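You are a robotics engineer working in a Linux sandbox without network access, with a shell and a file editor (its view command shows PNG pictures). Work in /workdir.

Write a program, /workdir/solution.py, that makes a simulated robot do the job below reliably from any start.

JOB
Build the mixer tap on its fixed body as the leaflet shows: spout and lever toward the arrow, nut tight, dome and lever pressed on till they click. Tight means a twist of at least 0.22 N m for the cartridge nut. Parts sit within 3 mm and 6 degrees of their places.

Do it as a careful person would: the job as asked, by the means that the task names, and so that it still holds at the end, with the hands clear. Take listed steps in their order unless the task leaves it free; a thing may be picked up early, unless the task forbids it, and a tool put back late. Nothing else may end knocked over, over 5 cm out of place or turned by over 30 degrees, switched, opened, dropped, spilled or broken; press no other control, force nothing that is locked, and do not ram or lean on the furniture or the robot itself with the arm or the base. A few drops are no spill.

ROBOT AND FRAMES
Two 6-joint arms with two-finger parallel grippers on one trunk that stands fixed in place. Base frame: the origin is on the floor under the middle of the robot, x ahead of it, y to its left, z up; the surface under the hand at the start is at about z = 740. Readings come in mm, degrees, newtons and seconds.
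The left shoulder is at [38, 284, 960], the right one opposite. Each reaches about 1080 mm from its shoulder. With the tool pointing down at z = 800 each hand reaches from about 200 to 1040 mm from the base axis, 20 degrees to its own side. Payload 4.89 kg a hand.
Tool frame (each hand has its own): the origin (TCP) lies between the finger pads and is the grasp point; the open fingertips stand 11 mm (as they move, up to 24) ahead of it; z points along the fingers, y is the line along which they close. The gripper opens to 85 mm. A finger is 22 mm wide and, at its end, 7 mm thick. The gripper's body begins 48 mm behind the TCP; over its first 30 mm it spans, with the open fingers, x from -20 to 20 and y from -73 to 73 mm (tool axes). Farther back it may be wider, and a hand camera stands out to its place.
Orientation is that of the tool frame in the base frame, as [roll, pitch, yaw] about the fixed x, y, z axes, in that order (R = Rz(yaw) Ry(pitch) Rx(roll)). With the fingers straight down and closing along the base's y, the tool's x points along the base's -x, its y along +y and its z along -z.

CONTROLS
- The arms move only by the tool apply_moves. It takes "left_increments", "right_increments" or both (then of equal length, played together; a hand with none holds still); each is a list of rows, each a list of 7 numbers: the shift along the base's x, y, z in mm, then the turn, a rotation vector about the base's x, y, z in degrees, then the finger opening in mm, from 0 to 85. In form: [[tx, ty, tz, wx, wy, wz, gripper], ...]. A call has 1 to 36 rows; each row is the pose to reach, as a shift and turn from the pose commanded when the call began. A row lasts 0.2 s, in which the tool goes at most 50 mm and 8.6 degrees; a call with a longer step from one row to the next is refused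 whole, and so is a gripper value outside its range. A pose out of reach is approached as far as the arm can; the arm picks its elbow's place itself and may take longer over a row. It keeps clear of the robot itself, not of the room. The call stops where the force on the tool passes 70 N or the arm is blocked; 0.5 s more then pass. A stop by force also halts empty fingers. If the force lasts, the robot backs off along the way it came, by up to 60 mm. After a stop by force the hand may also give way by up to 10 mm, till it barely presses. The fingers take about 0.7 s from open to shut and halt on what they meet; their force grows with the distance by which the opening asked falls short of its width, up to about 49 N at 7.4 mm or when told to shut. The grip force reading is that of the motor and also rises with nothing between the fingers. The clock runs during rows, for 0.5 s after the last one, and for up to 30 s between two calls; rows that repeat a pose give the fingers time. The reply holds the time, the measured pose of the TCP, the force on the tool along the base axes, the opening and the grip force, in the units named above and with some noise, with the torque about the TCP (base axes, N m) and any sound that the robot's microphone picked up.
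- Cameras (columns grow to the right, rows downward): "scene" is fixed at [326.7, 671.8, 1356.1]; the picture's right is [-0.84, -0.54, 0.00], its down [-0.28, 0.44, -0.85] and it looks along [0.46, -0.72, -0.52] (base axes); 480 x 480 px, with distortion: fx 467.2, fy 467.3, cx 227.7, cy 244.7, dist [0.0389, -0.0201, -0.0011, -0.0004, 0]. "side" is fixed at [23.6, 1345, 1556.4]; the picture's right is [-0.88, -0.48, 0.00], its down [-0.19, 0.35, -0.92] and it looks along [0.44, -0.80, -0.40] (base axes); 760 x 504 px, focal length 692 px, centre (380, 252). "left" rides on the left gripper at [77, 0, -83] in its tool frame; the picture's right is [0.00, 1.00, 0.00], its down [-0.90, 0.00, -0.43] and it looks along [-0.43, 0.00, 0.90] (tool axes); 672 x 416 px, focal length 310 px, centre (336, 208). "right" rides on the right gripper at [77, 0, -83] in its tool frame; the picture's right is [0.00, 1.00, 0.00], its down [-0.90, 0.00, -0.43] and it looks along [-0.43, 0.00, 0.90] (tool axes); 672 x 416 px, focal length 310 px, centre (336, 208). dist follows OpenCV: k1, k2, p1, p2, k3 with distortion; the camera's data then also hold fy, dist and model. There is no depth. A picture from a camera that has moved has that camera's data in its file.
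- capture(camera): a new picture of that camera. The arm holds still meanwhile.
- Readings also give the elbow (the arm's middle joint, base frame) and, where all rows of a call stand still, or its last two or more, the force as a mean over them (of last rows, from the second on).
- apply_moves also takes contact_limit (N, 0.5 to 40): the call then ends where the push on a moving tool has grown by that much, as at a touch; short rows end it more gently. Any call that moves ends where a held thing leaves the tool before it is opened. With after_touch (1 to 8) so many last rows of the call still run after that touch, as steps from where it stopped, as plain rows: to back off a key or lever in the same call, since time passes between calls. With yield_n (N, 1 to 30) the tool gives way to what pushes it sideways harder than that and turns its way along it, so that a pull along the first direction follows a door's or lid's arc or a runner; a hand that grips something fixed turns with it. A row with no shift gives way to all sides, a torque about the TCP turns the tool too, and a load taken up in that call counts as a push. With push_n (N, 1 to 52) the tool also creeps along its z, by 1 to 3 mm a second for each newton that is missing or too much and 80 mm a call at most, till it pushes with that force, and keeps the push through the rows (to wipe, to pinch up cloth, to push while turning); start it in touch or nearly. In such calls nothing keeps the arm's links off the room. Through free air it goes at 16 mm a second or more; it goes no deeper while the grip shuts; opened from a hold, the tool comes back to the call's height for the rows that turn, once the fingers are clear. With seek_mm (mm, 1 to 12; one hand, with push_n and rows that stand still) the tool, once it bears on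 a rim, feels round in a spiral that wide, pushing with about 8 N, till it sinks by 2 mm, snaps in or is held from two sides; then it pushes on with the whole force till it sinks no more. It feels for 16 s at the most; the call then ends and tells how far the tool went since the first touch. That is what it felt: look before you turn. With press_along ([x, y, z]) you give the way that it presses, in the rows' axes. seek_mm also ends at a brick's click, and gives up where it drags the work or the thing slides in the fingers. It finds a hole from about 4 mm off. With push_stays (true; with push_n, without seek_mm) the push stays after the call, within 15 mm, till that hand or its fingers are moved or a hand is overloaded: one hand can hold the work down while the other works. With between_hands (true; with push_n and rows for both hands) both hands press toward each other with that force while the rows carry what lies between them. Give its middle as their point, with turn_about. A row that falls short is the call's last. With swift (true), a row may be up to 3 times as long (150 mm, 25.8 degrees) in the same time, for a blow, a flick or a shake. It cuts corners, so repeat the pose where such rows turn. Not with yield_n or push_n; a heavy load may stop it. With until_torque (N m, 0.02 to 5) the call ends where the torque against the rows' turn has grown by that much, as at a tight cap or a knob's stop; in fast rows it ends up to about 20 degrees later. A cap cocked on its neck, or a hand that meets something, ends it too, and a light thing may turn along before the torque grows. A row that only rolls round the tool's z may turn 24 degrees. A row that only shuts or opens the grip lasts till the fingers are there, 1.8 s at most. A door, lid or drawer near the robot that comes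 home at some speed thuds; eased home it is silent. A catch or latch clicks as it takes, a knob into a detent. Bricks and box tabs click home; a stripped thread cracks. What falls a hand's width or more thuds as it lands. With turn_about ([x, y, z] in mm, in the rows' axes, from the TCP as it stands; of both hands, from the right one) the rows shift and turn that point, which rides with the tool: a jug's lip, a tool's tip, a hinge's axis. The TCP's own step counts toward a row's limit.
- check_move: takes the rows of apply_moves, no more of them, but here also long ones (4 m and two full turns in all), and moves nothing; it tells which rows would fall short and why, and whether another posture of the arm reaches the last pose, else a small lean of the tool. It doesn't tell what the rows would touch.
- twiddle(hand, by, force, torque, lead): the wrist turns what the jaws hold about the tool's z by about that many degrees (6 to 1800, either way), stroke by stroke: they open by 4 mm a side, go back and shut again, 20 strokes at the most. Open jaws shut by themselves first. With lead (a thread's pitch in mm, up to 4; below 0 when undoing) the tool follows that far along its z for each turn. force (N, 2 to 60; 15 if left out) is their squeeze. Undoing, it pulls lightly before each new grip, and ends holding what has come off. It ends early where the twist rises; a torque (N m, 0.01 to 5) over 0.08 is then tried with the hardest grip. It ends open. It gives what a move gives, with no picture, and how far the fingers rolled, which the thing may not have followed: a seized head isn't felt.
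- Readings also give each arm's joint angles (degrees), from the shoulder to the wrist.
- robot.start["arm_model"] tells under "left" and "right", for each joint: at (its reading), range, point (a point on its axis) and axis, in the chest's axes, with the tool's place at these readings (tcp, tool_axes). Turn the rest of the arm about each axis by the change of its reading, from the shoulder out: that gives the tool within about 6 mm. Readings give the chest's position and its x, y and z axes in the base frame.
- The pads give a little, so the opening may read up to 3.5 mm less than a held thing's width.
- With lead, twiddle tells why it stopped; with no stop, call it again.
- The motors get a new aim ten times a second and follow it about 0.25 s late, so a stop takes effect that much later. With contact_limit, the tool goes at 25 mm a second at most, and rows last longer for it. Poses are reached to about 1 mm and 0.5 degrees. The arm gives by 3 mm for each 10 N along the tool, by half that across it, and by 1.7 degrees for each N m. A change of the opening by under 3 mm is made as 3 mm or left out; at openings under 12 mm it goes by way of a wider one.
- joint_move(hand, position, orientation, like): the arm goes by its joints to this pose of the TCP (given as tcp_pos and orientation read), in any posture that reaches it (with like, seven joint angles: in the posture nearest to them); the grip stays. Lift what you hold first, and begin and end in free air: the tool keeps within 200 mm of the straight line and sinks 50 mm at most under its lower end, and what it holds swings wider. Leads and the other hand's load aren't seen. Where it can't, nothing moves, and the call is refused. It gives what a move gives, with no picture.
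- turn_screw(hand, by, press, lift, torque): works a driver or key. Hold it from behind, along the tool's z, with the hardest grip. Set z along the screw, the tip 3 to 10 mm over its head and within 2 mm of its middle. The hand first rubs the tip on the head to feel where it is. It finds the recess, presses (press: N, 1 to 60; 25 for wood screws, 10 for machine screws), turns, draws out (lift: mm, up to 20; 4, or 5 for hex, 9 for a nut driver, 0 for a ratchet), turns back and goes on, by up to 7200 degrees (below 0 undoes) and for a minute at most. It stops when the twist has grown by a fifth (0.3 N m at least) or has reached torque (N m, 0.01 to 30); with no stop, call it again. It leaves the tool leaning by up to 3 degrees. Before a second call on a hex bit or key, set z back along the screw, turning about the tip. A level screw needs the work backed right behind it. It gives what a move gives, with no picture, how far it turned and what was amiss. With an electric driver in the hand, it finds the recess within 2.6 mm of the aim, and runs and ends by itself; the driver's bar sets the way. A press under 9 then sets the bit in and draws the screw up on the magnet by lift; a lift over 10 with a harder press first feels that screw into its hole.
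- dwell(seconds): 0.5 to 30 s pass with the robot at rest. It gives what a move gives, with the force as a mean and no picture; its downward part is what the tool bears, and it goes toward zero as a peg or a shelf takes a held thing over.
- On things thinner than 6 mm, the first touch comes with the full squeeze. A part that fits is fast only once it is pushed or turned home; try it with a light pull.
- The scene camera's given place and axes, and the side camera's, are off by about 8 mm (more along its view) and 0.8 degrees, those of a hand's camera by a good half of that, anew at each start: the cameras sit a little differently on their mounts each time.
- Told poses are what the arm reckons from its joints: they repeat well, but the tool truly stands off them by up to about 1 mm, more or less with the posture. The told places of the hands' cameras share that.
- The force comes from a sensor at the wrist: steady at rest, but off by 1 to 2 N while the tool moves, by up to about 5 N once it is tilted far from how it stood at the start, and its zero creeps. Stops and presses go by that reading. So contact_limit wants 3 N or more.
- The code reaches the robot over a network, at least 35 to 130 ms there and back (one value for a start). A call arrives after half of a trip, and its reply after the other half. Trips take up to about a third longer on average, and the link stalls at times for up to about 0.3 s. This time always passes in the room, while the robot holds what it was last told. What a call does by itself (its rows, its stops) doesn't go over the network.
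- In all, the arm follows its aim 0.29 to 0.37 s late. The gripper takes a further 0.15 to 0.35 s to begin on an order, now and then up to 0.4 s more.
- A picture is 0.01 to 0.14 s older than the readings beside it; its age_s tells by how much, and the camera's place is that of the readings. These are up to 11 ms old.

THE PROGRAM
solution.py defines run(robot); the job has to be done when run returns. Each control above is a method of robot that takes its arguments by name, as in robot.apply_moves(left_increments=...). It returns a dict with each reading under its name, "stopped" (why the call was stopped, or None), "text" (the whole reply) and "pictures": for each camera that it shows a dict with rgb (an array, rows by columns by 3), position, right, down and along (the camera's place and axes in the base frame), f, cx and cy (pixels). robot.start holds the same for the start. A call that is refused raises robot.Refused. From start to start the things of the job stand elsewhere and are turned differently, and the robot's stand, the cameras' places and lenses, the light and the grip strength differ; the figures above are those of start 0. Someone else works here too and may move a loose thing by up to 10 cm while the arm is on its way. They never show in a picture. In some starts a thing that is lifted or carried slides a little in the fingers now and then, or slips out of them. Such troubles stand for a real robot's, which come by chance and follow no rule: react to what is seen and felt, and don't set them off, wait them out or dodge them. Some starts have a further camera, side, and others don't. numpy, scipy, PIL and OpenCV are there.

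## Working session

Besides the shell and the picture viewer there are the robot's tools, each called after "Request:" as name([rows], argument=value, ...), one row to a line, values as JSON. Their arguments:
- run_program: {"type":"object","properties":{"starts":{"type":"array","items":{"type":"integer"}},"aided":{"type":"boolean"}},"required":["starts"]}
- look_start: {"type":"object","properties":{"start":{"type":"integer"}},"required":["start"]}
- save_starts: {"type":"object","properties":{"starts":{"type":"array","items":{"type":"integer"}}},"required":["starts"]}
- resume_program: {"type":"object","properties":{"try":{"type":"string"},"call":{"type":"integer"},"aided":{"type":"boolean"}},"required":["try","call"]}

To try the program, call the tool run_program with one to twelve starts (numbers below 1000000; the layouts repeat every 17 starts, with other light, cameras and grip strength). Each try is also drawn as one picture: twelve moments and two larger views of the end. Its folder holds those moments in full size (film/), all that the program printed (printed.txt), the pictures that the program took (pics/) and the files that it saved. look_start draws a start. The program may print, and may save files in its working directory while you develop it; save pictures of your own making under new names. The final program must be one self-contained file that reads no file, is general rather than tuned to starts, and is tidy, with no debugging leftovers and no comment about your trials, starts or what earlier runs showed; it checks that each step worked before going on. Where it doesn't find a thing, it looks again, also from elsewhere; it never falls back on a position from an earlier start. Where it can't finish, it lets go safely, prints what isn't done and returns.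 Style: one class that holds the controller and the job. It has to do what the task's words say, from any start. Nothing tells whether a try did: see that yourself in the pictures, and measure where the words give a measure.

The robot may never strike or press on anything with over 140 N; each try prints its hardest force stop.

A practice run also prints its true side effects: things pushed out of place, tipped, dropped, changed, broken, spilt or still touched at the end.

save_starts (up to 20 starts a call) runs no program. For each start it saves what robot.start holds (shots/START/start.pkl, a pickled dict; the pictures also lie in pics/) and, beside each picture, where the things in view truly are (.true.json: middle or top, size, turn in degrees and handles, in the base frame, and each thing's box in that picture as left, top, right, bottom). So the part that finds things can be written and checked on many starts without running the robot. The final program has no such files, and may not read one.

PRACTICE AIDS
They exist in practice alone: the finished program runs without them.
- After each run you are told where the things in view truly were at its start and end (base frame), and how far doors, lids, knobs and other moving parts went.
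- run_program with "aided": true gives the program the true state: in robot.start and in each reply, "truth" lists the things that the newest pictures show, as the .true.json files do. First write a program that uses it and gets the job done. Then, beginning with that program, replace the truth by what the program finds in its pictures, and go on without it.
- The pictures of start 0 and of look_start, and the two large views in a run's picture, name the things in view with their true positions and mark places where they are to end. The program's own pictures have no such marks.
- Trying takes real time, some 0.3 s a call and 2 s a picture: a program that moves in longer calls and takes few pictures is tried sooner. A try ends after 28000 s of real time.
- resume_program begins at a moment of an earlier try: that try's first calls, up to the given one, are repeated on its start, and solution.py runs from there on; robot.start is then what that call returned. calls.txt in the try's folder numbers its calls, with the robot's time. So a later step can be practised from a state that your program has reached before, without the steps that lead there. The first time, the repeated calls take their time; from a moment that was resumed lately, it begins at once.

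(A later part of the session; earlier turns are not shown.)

```bash
cd /workdir/runs; sed -n '/^swing/,$p' 023_start77/log.txt | grep -v 'measure_tap\|find_on_tap\|upright' | cut -c1-190 | awk '/take \(.dome/{s=1} /take \(.lever/{s=0} !s'
```

```text
swing (np.float64(50.0),) [148] t=312 cpu=82
take ('cartridge',) [155] t=335 cpu=82
   plan left c2 w9 (752.5,346.2,817.8|l0.0 y-70.7) direct=True
   track x6 pic[42] q0.76 d[ 0.42 -0.22  0.   -0.   -0.    0.73] -> (753.0,346.0,740.0|t0.0 y20.0)
   plan left c2 w9 (753.0,346.0,817.8|l0.0 y-70.0) direct=True
   track x1 pic[43, 44, 45, 46] q0.69 d[-0.52  0.23  0.   -0.   -0.   -0.97] -> (752.4,346.2,740.0|t0.0 y19.1)
   lug 0.29
   lug -0.22
   lug -0.28
   lug -0.16
   plan left c2 w9 (752.4,346.2,817.8|l0.0 y-70.9) direct=True
   track x1 pic[47] q0.75 d[ 0.01 -0.06  0.    0.   -0.   -0.41] -> (752.5,346.2,740.0|t0.0 y18.7)
   shut w8.7 f47.4 F[0.4, -0.5, 0.1]
present ('cartridge',) [173] t=373 cpu=85
   hold x2 pic[48] stiff q0.48 d[ 0.87  0.    0.03 -0.    0.    0.  ] best q0.49 d[ 1.01 -0.    0.03 -0.    1.52  0.  ] -> (0.2,0.0,78.1|l0.0 y-90.0)
   hold x2 pic[49] stiff q0.52 d[ 0.37 -0.14  0.03 -0.    0.    0.  ] best q0.56 d[ 0.93  0.44 -0.02  0.01  3.34 -0.  ] -> (0.6,-0.1,78.1|l0.0 y-90.0)
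   force [ 0.   0.2 -1. ] z 950.1
   [183] left {'contact_limit': 5} [724.4, 169.4, 923.2] F[1.1, -0.1, 0.2] w8.7   stopped in row 4 (left hand): the force on the tool changed by as much as w
   force [-0.1  0.3  4.9] z 923.2
   hold x2 pic[50] stiff q0.46 d[-0.34 -0.07  0.    0.    0.    0.  ] best q0.53 d[-0.96 -0.01  0.03  0.   -3.22  0.  ] -> (0.3,-0.2,78.1|l0.0 y-90.0)
   lower False left 3.5 at (724.7,170.3,844.5|t0.0 y-179.8)
present ('cartridge',) [186] t=395 cpu=86
   hold x2 pic[51] stiff q0.49 d[ 0.18 -0.03  0.03 -0.    0.    0.  ] best q0.56 d[ 0.1   0.14  0.02  0.   -1.32  0.  ] -> (0.4,-0.2,78.1|l0.0 y-90.0)
   hold x2 pic[52] stiff q0.46 d[0.4  0.12 0.02 0.   0.   0.  ] best q0.53 d[ 0.32  0.2   0.    0.   -0.95  0.  ] -> (0.9,-0.1,78.2|l0.0 y-90.0)
   force [-0.3 -0.2 -0.4] z 950.6
   [195] left {'contact_limit': 5} [725.0, 168.8, 923.6] F[0.1, 0.0, 0.2] w8.7   stopped in row 4 (left hand): the force on the tool changed by as much as w
   force [-0.7 -0.2  4.6] z 923.6
   hold x2 pic[53] stiff q0.45 d[-0.73  0.21 -0.    0.    0.   -0.  ] best q0.45 d[-0.73  0.21 -0.    0.    0.   -0.  ] -> (0.1,0.1,78.1|l0.0 y-90.0)
   lower False left 3.7 at (725.1,169.9,844.8|t0.2 y179.8)
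present ('cartridge',) [198] t=413 cpu=87
   hold x2 pic[54] stiff q0.49 d[0.42 0.42 0.   0.   0.   0.  ] best q0.53 d[0.67 0.41 0.   0.01 1.85 0.  ] -> (0.5,0.5,78.1|l0.0 y-90.0)
   hold x2 pic[55] stiff q0.54 d[ 0.46  0.07  0.    0.   -0.    0.  ] best q0.55 d[ 0.48  0.05 -0.    0.    0.63  0.  ] -> (1.0,0.6,78.2|l0.0 y-90.0)
   force [ 0.1  0.  -0.3] z 950.2
   [206] left {'contact_limit': 5} [725.6, 171.6, 941.5] F[0.8, -0.1, 0.1] w8.7   stopped in row 10 (left hand): the force on the tool changed by as much as 
   force [-0.7 -0.1  6.1] z 941.5
   hold x2 pic[56] stiff q0.54 d[-0.23 -0.03 -0.    0.    0.    0.  ] best q0.54 d[-0.23 -0.03 -0.    0.    0.    0.  ] -> (0.8,0.5,78.2|l0.0 y-90.0)
   lower False left 21.7 at (725.1,172.8,862.7|t0.6 y179.8)
Trouble with the cartridge: the cartridge does not go on.
put_down () [209] t=428 cpu=89
   hold x2 pic[57] stiff q0.55 d[ 0.09  0.02 -0.    0.    0.    0.  ] best q0.55 d[ 0.09  0.02 -0.    0.    0.    0.  ] -> (0.9,0.6,78.1|l0.0 y-90.0)
   SLIP at [560.2, 160.4, 834.6]
   [214] left {'contact_limit': 5} [560.2, 160.4, 834.6] F[0.6, -0.8, 2.4] w0.0   stopped in row 10 (left hand): the force on the tool changed by as much as 
Trouble with the cartridge: the cartridge left the fingers.
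map_table () [214] t=440 cpu=91
   fallen ['cartridge'] 0.52(570.5,157.6,740.3|t0.5 y70.9) 0.40(570.9,157.8,740.7|t0.2 y-60.6) 0.15(575.2,175.3,743.9|t21.4 y-8.2)
   body (724.7,170.8,778.0|t0.0 y90.0) nut(731.5,-298.5,740.0|t0.0 y19.9) dome(779.3,-78.1,740.0|t0.0 y0.0) lever(915.6,313.6,740.0|t0.0 y107.5) cartridge(570.6,157.9,740.0|t0.0 y71.5) ['bas
   plan left c3 w9 (570.6,157.9,817.8|l0.0 y-18.5) direct=True
take ('cartridge',) [257] t=530 cpu=138
   plan left c3 w9 (570.6,157.9,817.8|l0.0 y-18.5) direct=True
   track x6 pic[75] q0.68 d[ 0.12  0.05 -0.   -0.   -0.    3.74] -> (570.8,158.0,740.0|t0.0 y90.3)
   plan left c2 w9 (570.8,158.0,817.8|l0.0 y0.3) direct=True
   track x1 pic[76, 77, 78, 79] q0.68 d[-0.   -0.01  0.   -0.01 -0.01 -0.9 ] -> (570.8,157.9,740.0|t0.0 y89.4)
   lug -0.23
   lug 0.31
   lug -0.28
   lug -0.26
   plan left c0 w9 (570.7,158.0,817.8|l0.0 y89.4) direct=True
   track x1 pic[80] q0.66 d[-0.34 -0.11 -0.    0.   -0.    0.  ] -> (570.4,157.8,740.0|t0.0 y179.4)
   shut w8.7 f46.5 F[0.5, -0.7, 0.3]
present ('cartridge',) [274] t=595 cpu=141
   hold x2 pic[81] stiff q0.74 d[-0.53  0.03  0.03 -0.   -0.   -0.  ] best q0.78 d[-0.59  0.02  0.04 -0.   -0.36 -0.  ] -> (-0.6,0.0,77.0|l0.0 y-90.0)
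   hold x2 pic[82] stiff q0.73 d[ 0.32 -0.06  0.04  0.    0.   -0.  ] best q0.73 d[ 0.32 -0.06  0.04  0.    0.   -0.  ] -> (-0.3,-0.0,77.1|l0.0 y-90.0)
   force [ 0.3 -0.3 -0.4] z 949.5
   [282] left {'contact_limit': 5} [725.5, 169.1, 934.3] F[0.4, 0.1, -0.6] w8.7   stopped in row 14 (left hand): the force on the tool changed by as much as 
   force [ 0.3 -0.2  0. ] z 931.2
   hold x2 pic[83] stiff q0.62 d[0.06 0.28 0.02 0.   0.   0.  ] best q0.62 d[0.06 0.28 0.02 0.   0.   0.  ] -> (-0.2,0.3,77.1|l0.0 y-90.0)
   lower True left 0.4 at (725.0,170.7,841.4|t0.0 y180.0)
   [288] left {'push_n': 16} [725.4, 168.9, 908.5] F[-1.8, 0.3, 11.7] w8.7   
   [289] left {'push_n': 16} [725.5, 169.1, 900.5] F[-2.3, 0.7, 11.2] w8.7   
   [290] left {'push_n': 16} [725.5, 168.7, 899.4] F[-2.4, 0.4, 13.5] w8.7   
   [291] left {'push_n': 16} [725.5, 168.6, 899.4] F[-3.9, -1.8, 16.2] w8.7   
   [292] left {'push_n': 25} [725.5, 168.7, 899.4] F[-5.7, -0.5, 24.0] w8.7   
   [293] left {'push_n': 34} [725.5, 168.7, 899.4] F[-8.0, -0.1, 34.4] w8.7   
   force [-8.4  0.  34.5] z 899.4
   ON TAP cartridge dz 0.1 yaw 1.0
   ON TAP spout dz 0.0 yaw -0.3
swing (0,) [304] t=650 cpu=143
   ON TAP spout dz -0.0 yaw 0.0
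   plan right c70 w49 (731.5,-298.5,763.6|l0.0 y94.9) direct=False
take ('nut',) [317] t=677 cpu=145
   plan right c70 w49 (731.5,-298.5,763.6|l0.0 y94.9) direct=False
   track x6 pic[87] q0.76 d[-0.58 -0.61 -0.   -0.    0.    0.15] -> (730.9,-299.1,740.0|t0.0 y-9.9)
   plan right c70 w49 (730.9,-299.1,763.6|l0.0 y95.1) direct=False
   track x1 pic[88] q0.08 d[-0.46 -0.89 -0.    0.   -0.   -0.14] -> (730.5,-300.0,740.0|t0.0 y-10.1)
Trouble with the nut: the nut is not where it was seen.
map_table () [327] t=701 cpu=147
   fallen ['nut'] 1.17(665.5,-268.8,740.1|t1.5 y-10.3) 0.92(665.3,-268.6,740.2|t2.4 y53.2) 0.67(665.5,-269.1,755.7|t179.1 y-161.1)
   body (724.8,170.7,778.0|t0.0 y90.0) nut(665.6,-269.0,740.0|t0.0 y20.6) dome(779.2,-78.1,740.0|t0.0 y0.0) lever(915.1,314.0,740.0|t0.0 y107.5) ['base ring', 'lower slip ring', 'spout', 'up
   plan right c70 w49 (665.6,-269.0,763.6|l0.0 y155.6) direct=False
take ('nut',) [370] t=789 cpu=190
   plan right c70 w49 (665.6,-269.0,763.6|l0.0 y155.6) direct=False
   track x6 pic[106] q0.79 d[-0.52 -0.93  0.   -0.   -0.   -0.11] -> (665.0,-270.0,740.0|t0.0 y20.5)
   plan right c70 w49 (665.0,-270.0,763.6|l0.0 y155.5) direct=False
   track x1 pic[107] q0.72 d[-0.16 -0.22 -0.   -0.   -0.   -0.19] -> (664.9,-270.2,740.0|t0.0 y20.3)
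   shut w49.3 f42.3 F[1.0, -0.3, 0.8]
put_down () [384] t=847 cpu=192
   hold x2 pic[108] stiff q0.75 d[ 0.24  0.81  0.02  0.   -0.   -0.2 ] best q0.75 d[ 0.24  0.81  0.02  0.   -0.   -0.2 ] -> (0.4,0.8,23.8|l0.0 y134.8)
   [390] right {'contact_limit': 4} [519.5, -178.3, 764.0] F[0.4, -0.3, -0.4] w49.3   stopped in row 8 (right hand): the force on the tool changed by as much as 
   down (480.8,479.6,1030.1|l0.3 y-0.3) (519.8,-178.9,798.5|l0.3 y165.0) nut(520.0,-180.0,740.0|t0.0 y30.0)
take ('nut',) [392] t=865 cpu=195
   plan left c0 w49 (520.0,-180.0,763.6|l0.0 y165.0) direct=True
   track x6 pic[109] q0.71 d[-0.51  2.11  0.   -0.   -0.   -1.73] -> (519.5,-177.9,740.0|t0.0 y28.3)
   plan left c0 w49 (519.5,-177.9,763.6|l0.0 y163.3) direct=True
   track x1 pic[110] q0.74 d[-0.05 -0.07 -0.    0.   -0.    0.97] -> (519.4,-178.0,740.0|t0.0 y29.2)
   shut w49.3 f43.6 F[0.2, -1.1, 0.7]
TORTURE nut tap [-30, 0]
present ('nut',) [406] t=897 cpu=196
   hold x28 pic[111] stiff q0.38 d[-1.45  0.35 -0.14  0.   -0.    1.32] best q0.51 d[ 1.95  0.03  0.19 -0.01  0.67  1.26] -> (1.4,0.0,20.3|l0.7 y136.3)
   hold x2 pic[112] stiff q0.51 d[-0.08  0.03  0.12  0.   -0.    1.14] best q0.51 d[-0.16  0.05  0.14 -0.   -0.26  1.7 ] -> (1.3,0.1,20.4|l0.7 y137.4)
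Trouble with the nut: tortured.
map_table () [417] t=922 cpu=201
   fallen ['nut'] 0.21(878.3,91.8,760.2|t60.9 y82.4) 0.19(889.9,75.5,764.1|t119.0 y-104.7) 0.16(891.3,75.2,762.1|t116.3 y-102.7)
   body (725.0,170.8,778.0|t0.0 y90.0) dome(779.5,-78.1,740.0|t0.0 y0.0) lever(915.7,314.0,740.0|t0.0 y107.2) ['base ring', 'lower slip ring', 'spout', 'upper slip ring', 'cartridge', 'nut']
lies_on_tap ('nut',) [462] t=1016 cpu=241
   ON TAP nut dz 5.8 yaw 21.5
tighten () [465] t=1052 cpu=242
   ON TAP nut dz 5.5 yaw -7.0
take ('nut',) [467] t=1055 cpu=242
   plan left c1 w49 (725.0,170.8,877.2|l0.0 y-127.0) direct=True
   track x6 pic[132] q0.73 d[ 0.42 -0.46  0.   -0.    0.   -0.92] -> (725.4,170.4,853.5|t0.0 y-172.9)
   plan left c1 w49 (725.4,170.4,877.2|l0.0 y-127.9) direct=True
   track x1 pic[133] q0.66 d[-0.3  -0.08  0.   -0.    0.   -0.36] -> (725.1,170.3,853.6|t0.0 y-173.3)
   shut w49.3 f41.9 F[-1.9, 1.2, 1.1]
   [478] left {'push_n': 6} [724.8, 169.3, 877.3] F[-4.6, 1.5, 7.5] w49.3   
   [479] left {'hand': 'left', 'by': 900, 'force': 20, 'torque': 0.35, 'lead': 1.5} [724.7, 169.2, 873.6] F[0.6, -1.1, 0.5] w73.1  900.0 
   [480] left {'hand': 'left', 'by': 900, 'force': 20, 'torque': 0.35, 'lead': 1.5} [725.0, 169.2, 871.8] F[0.1, -0.1, 0.4] w73.1  515.0 the twist at the wrist rose to the torque asked for
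   ON TAP nut dz -0.4 yaw -10.3
   plan left c0 w56 (779.5,-78.1,762.8|l0.0 y-165.0) direct=True
take ('lever',) [522] t=1272 cpu=250
   plan left c7 w43.6 (915.7,314.0,765.0|l0.0 y-92.8) direct=True
   track x1 pic[141] q0.81 d[-0.95 -1.   -0.   -0.    0.    1.43] -> (914.8,313.0,740.0|t0.0 y108.7)
   plan left c7 w43.6 (914.8,313.0,765.0|l0.0 y-91.3) direct=True
   track x1 pic[142] q0.57 d[-0.1   0.32 -0.   -0.    0.   -0.12] -> (914.7,313.3,740.0|t0.0 y108.5)
   shut w44.0 f42.8 F[0.2, 0.1, 0.1]
TORTURE lever drop [560, 250, 60, [0, 48, 0]]
   [534] left {} [578.2, 248.5, 859.1] F[1.1, 1.0, -0.5] w59.9 thud  
Trouble with the lever: tortured.
map_table () [536] t=1302 cpu=251
   fallen ['lever'] 0.77(536.4,282.6,740.6|t1.8 y58.7) 0.64(536.3,282.4,740.6|t1.1 y58.8) 0.56(527.8,278.3,772.0|t153.2 y62.0)
   body (724.9,170.9,778.0|t0.0 y90.0) lever(536.2,282.1,740.0|t0.0 y58.7) ['base ring', 'lower slip ring', 'spout', 'upper slip ring', 'cartridge', 'nut', 'dome']
   plan left c0 w43.6 (536.2,282.1,765.0|l0.0 y-121.3) direct=True
take ('lever',) [580] t=1394 cpu=337
   plan left c0 w43.6 (536.2,282.1,765.0|l0.0 y-121.3) direct=True
   track x1 pic[160] q0.67 d[-0.26 -0.64 -0.    0.   -0.   -0.05] -> (536.0,281.4,740.0|t0.0 y58.7)
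   plan left c0 w43.6 (536.0,281.4,765.0|l0.0 y-121.3) direct=True
   track x1 pic[161] q0.76 d[-0.13  0.21 -0.01  0.   -0.    0.04] -> (535.9,281.6,740.0|t0.0 y58.7)
   shut w43.7 f38.7 F[-0.2, 0.3, 1.0]
present ('lever',) [589] t=1441 cpu=339
   hold x2 pic[162] stiff q0.65 d[-0.32  0.22  0.2   0.   -0.   -0.62] best q0.66 d[-0.29  0.22  0.17  0.   -0.12 -0.62] -> (-0.2,0.2,25.2|l0.0 y179.4)
   hold x2 pic[163] stiff q0.64 d[-0.21 -0.06  0.16  0.   -0.    0.05] best q0.67 d[ 0.1  -0.16 -0.04 -0.    1.36 -0.16] -> (-0.4,0.2,25.4|l0.0 y179.4)
   force [ 0.5 -0.7 -1.1] z 929.9
   hold x2 pic[164] stiff q0.62 d[-0.08 -0.01  0.05 -0.   -0.    0.01] best q0.62 d[-0.28 -0.01  0.09 -0.   -1.74 -0.13] -> (-0.5,0.2,25.4|l0.0 y179.4)
   lower True left 0.3 at (724.8,169.5,875.8|t0.3 y89.9)
press_on ('lever',) [600] t=1462 cpu=341
   [607] left {'contact_limit': 4} [725.7, 168.5, 925.5] F[0.4, -0.7, 1.4] w14.0   stopped in row 7 (left hand): the force on the tool changed by as much as w
   [608] left {'push_n': 15} [726.1, 168.4, 925.3] F[-1.5, 0.0, 14.4] w14.3   
   [609] left {'push_n': 24} [726.1, 168.3, 925.2] F[-1.9, 0.0, 24.4] w14.3   
   [610] left {'push_n': 33} [726.0, 168.3, 925.0] F[-3.9, 0.1, 34.0] w14.8   
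   [611] left {'push_n': 42} [726.8, 168.0, 923.7] F[-4.3, 0.8, 39.2] w13.2 snap  
   ON TAP lever dz 0.7 yaw -1.3
   ON TAP spout dz -0.0 yaw 0.0
The tap is built.
END t=1502 cpu=342 pics=166 troubles=5
```

```bash
cd /workdir/runs && grep -n "ON TAP spout\|^swing" 023_start65/log.txt; sed -n '/^TORTURE lever/,$p' 023_start65/log.txt | grep -v 'measure_tap\|find_on_tap' | cut -c1-220 | head -24
```

```text
61:   ON TAP spout dz -0.0 yaw -0.1
202:swing (np.float64(50.0),) [405] t=946 cpu=158
216:swing (np.float64(-50.0),) [473] t=1087 cpu=246
223:swing (np.float64(-50.0),) [524] t=1233 cpu=331
230:swing (np.float64(-50.0),) [575] t=1369 cpu=417
237:swing (np.float64(-50.0),) [626] t=1506 cpu=500
244:swing (np.float64(-50.0),) [677] t=1642 cpu=584
251:swing (np.float64(-50.0),) [728] t=1778 cpu=665
TORTURE lever drop [560, 250, 60, [0, 48, 0]]
   [425] left {} [579.9, 249.5, 914.6] F[-1.4, 0.4, 2.9] w59.5 thud  
Trouble with the lever: tortured.
map_table () [427] t=996 cpu=159
   upright ['lever'] 0.24(690.4,274.3,740.0|t0.0 y94.6) 0.18(1036.1,66.3,740.0|t0.0 y97.7) 0.18(1038.7,207.8,740.0|t0.0 y-99.9)
   fallen ['lever'] 0.76(692.9,274.2,765.0|t175.6 y99.2) 0.50(692.2,273.2,764.8|t170.6 y100.4) 0.48(697.6,274.3,764.1|t155.1 y94.2)
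   body (774.1,119.9,778.0|t0.0 y90.3) lever(692.9,274.2,765.0|t175.6 y99.2) ['base ring', 'lower slip ring', 'spout', 'upper slip ring', 'cartridge', 'nut', 'dome']
swing (np.float64(-50.0),) [473] t=1087 cpu=246
take ('lever',) [480] t=1143 cpu=246
Trouble with the lever: no hand has room.
map_table () [480] t=1143 cpu=246
   upright ['lever'] 0.24(690.6,273.9,740.0|t0.0 y93.9) 0.17(1031.2,-86.5,740.0|t0.0 y98.8) 0.16(1032.3,35.7,740.0|t0.0 y-99.8)
   fallen ['lever'] 0.85(692.6,274.0,765.1|t175.7 y99.8) 0.54(693.0,273.2,764.9|t170.5 y99.0) 0.50(698.0,274.1,764.1|t157.1 y95.1)
   body (774.1,119.9,778.0|t0.0 y90.3) lever(692.6,274.0,765.1|t175.7 y99.8) ['base ring', 'lower slip ring', 'spout', 'upper slip ring', 'cartridge', 'nut', 'dome']
swing (np.float64(-50.0),) [524] t=1233 cpu=331
take ('lever',) [531] t=1280 cpu=332
Trouble with the lever: no hand has room.
map_table () [531] t=1280 cpu=332
   upright ['lever'] 0.26(691.2,275.1,740.0|t0.0 y93.2) 0.17(1027.7,258.7,740.0|t0.0 y-101.6) 0.16(1036.4,147.1,740.0|t0.0 y-100.8)
   fallen ['lever'] 0.84(693.0,274.1,765.1|t175.8 y99.2) 0.67(692.9,273.8,765.4|t174.6 y99.9) 0.58(692.9,273.3,765.1|t171.9 y99.8)
   body (774.1,119.9,778.0|t0.0 y90.3) lever(693.0,274.1,765.1|t175.8 y99.2) ['base ring', 'lower slip ring', 'spout', 'upper slip ring', 'cartridge', 'nut', 'dome']
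swing (np.float64(-50.0),) [575] t=1369 cpu=417
take ('lever',) [582] t=1416 cpu=417
Trouble with the lever: no hand has room.
```

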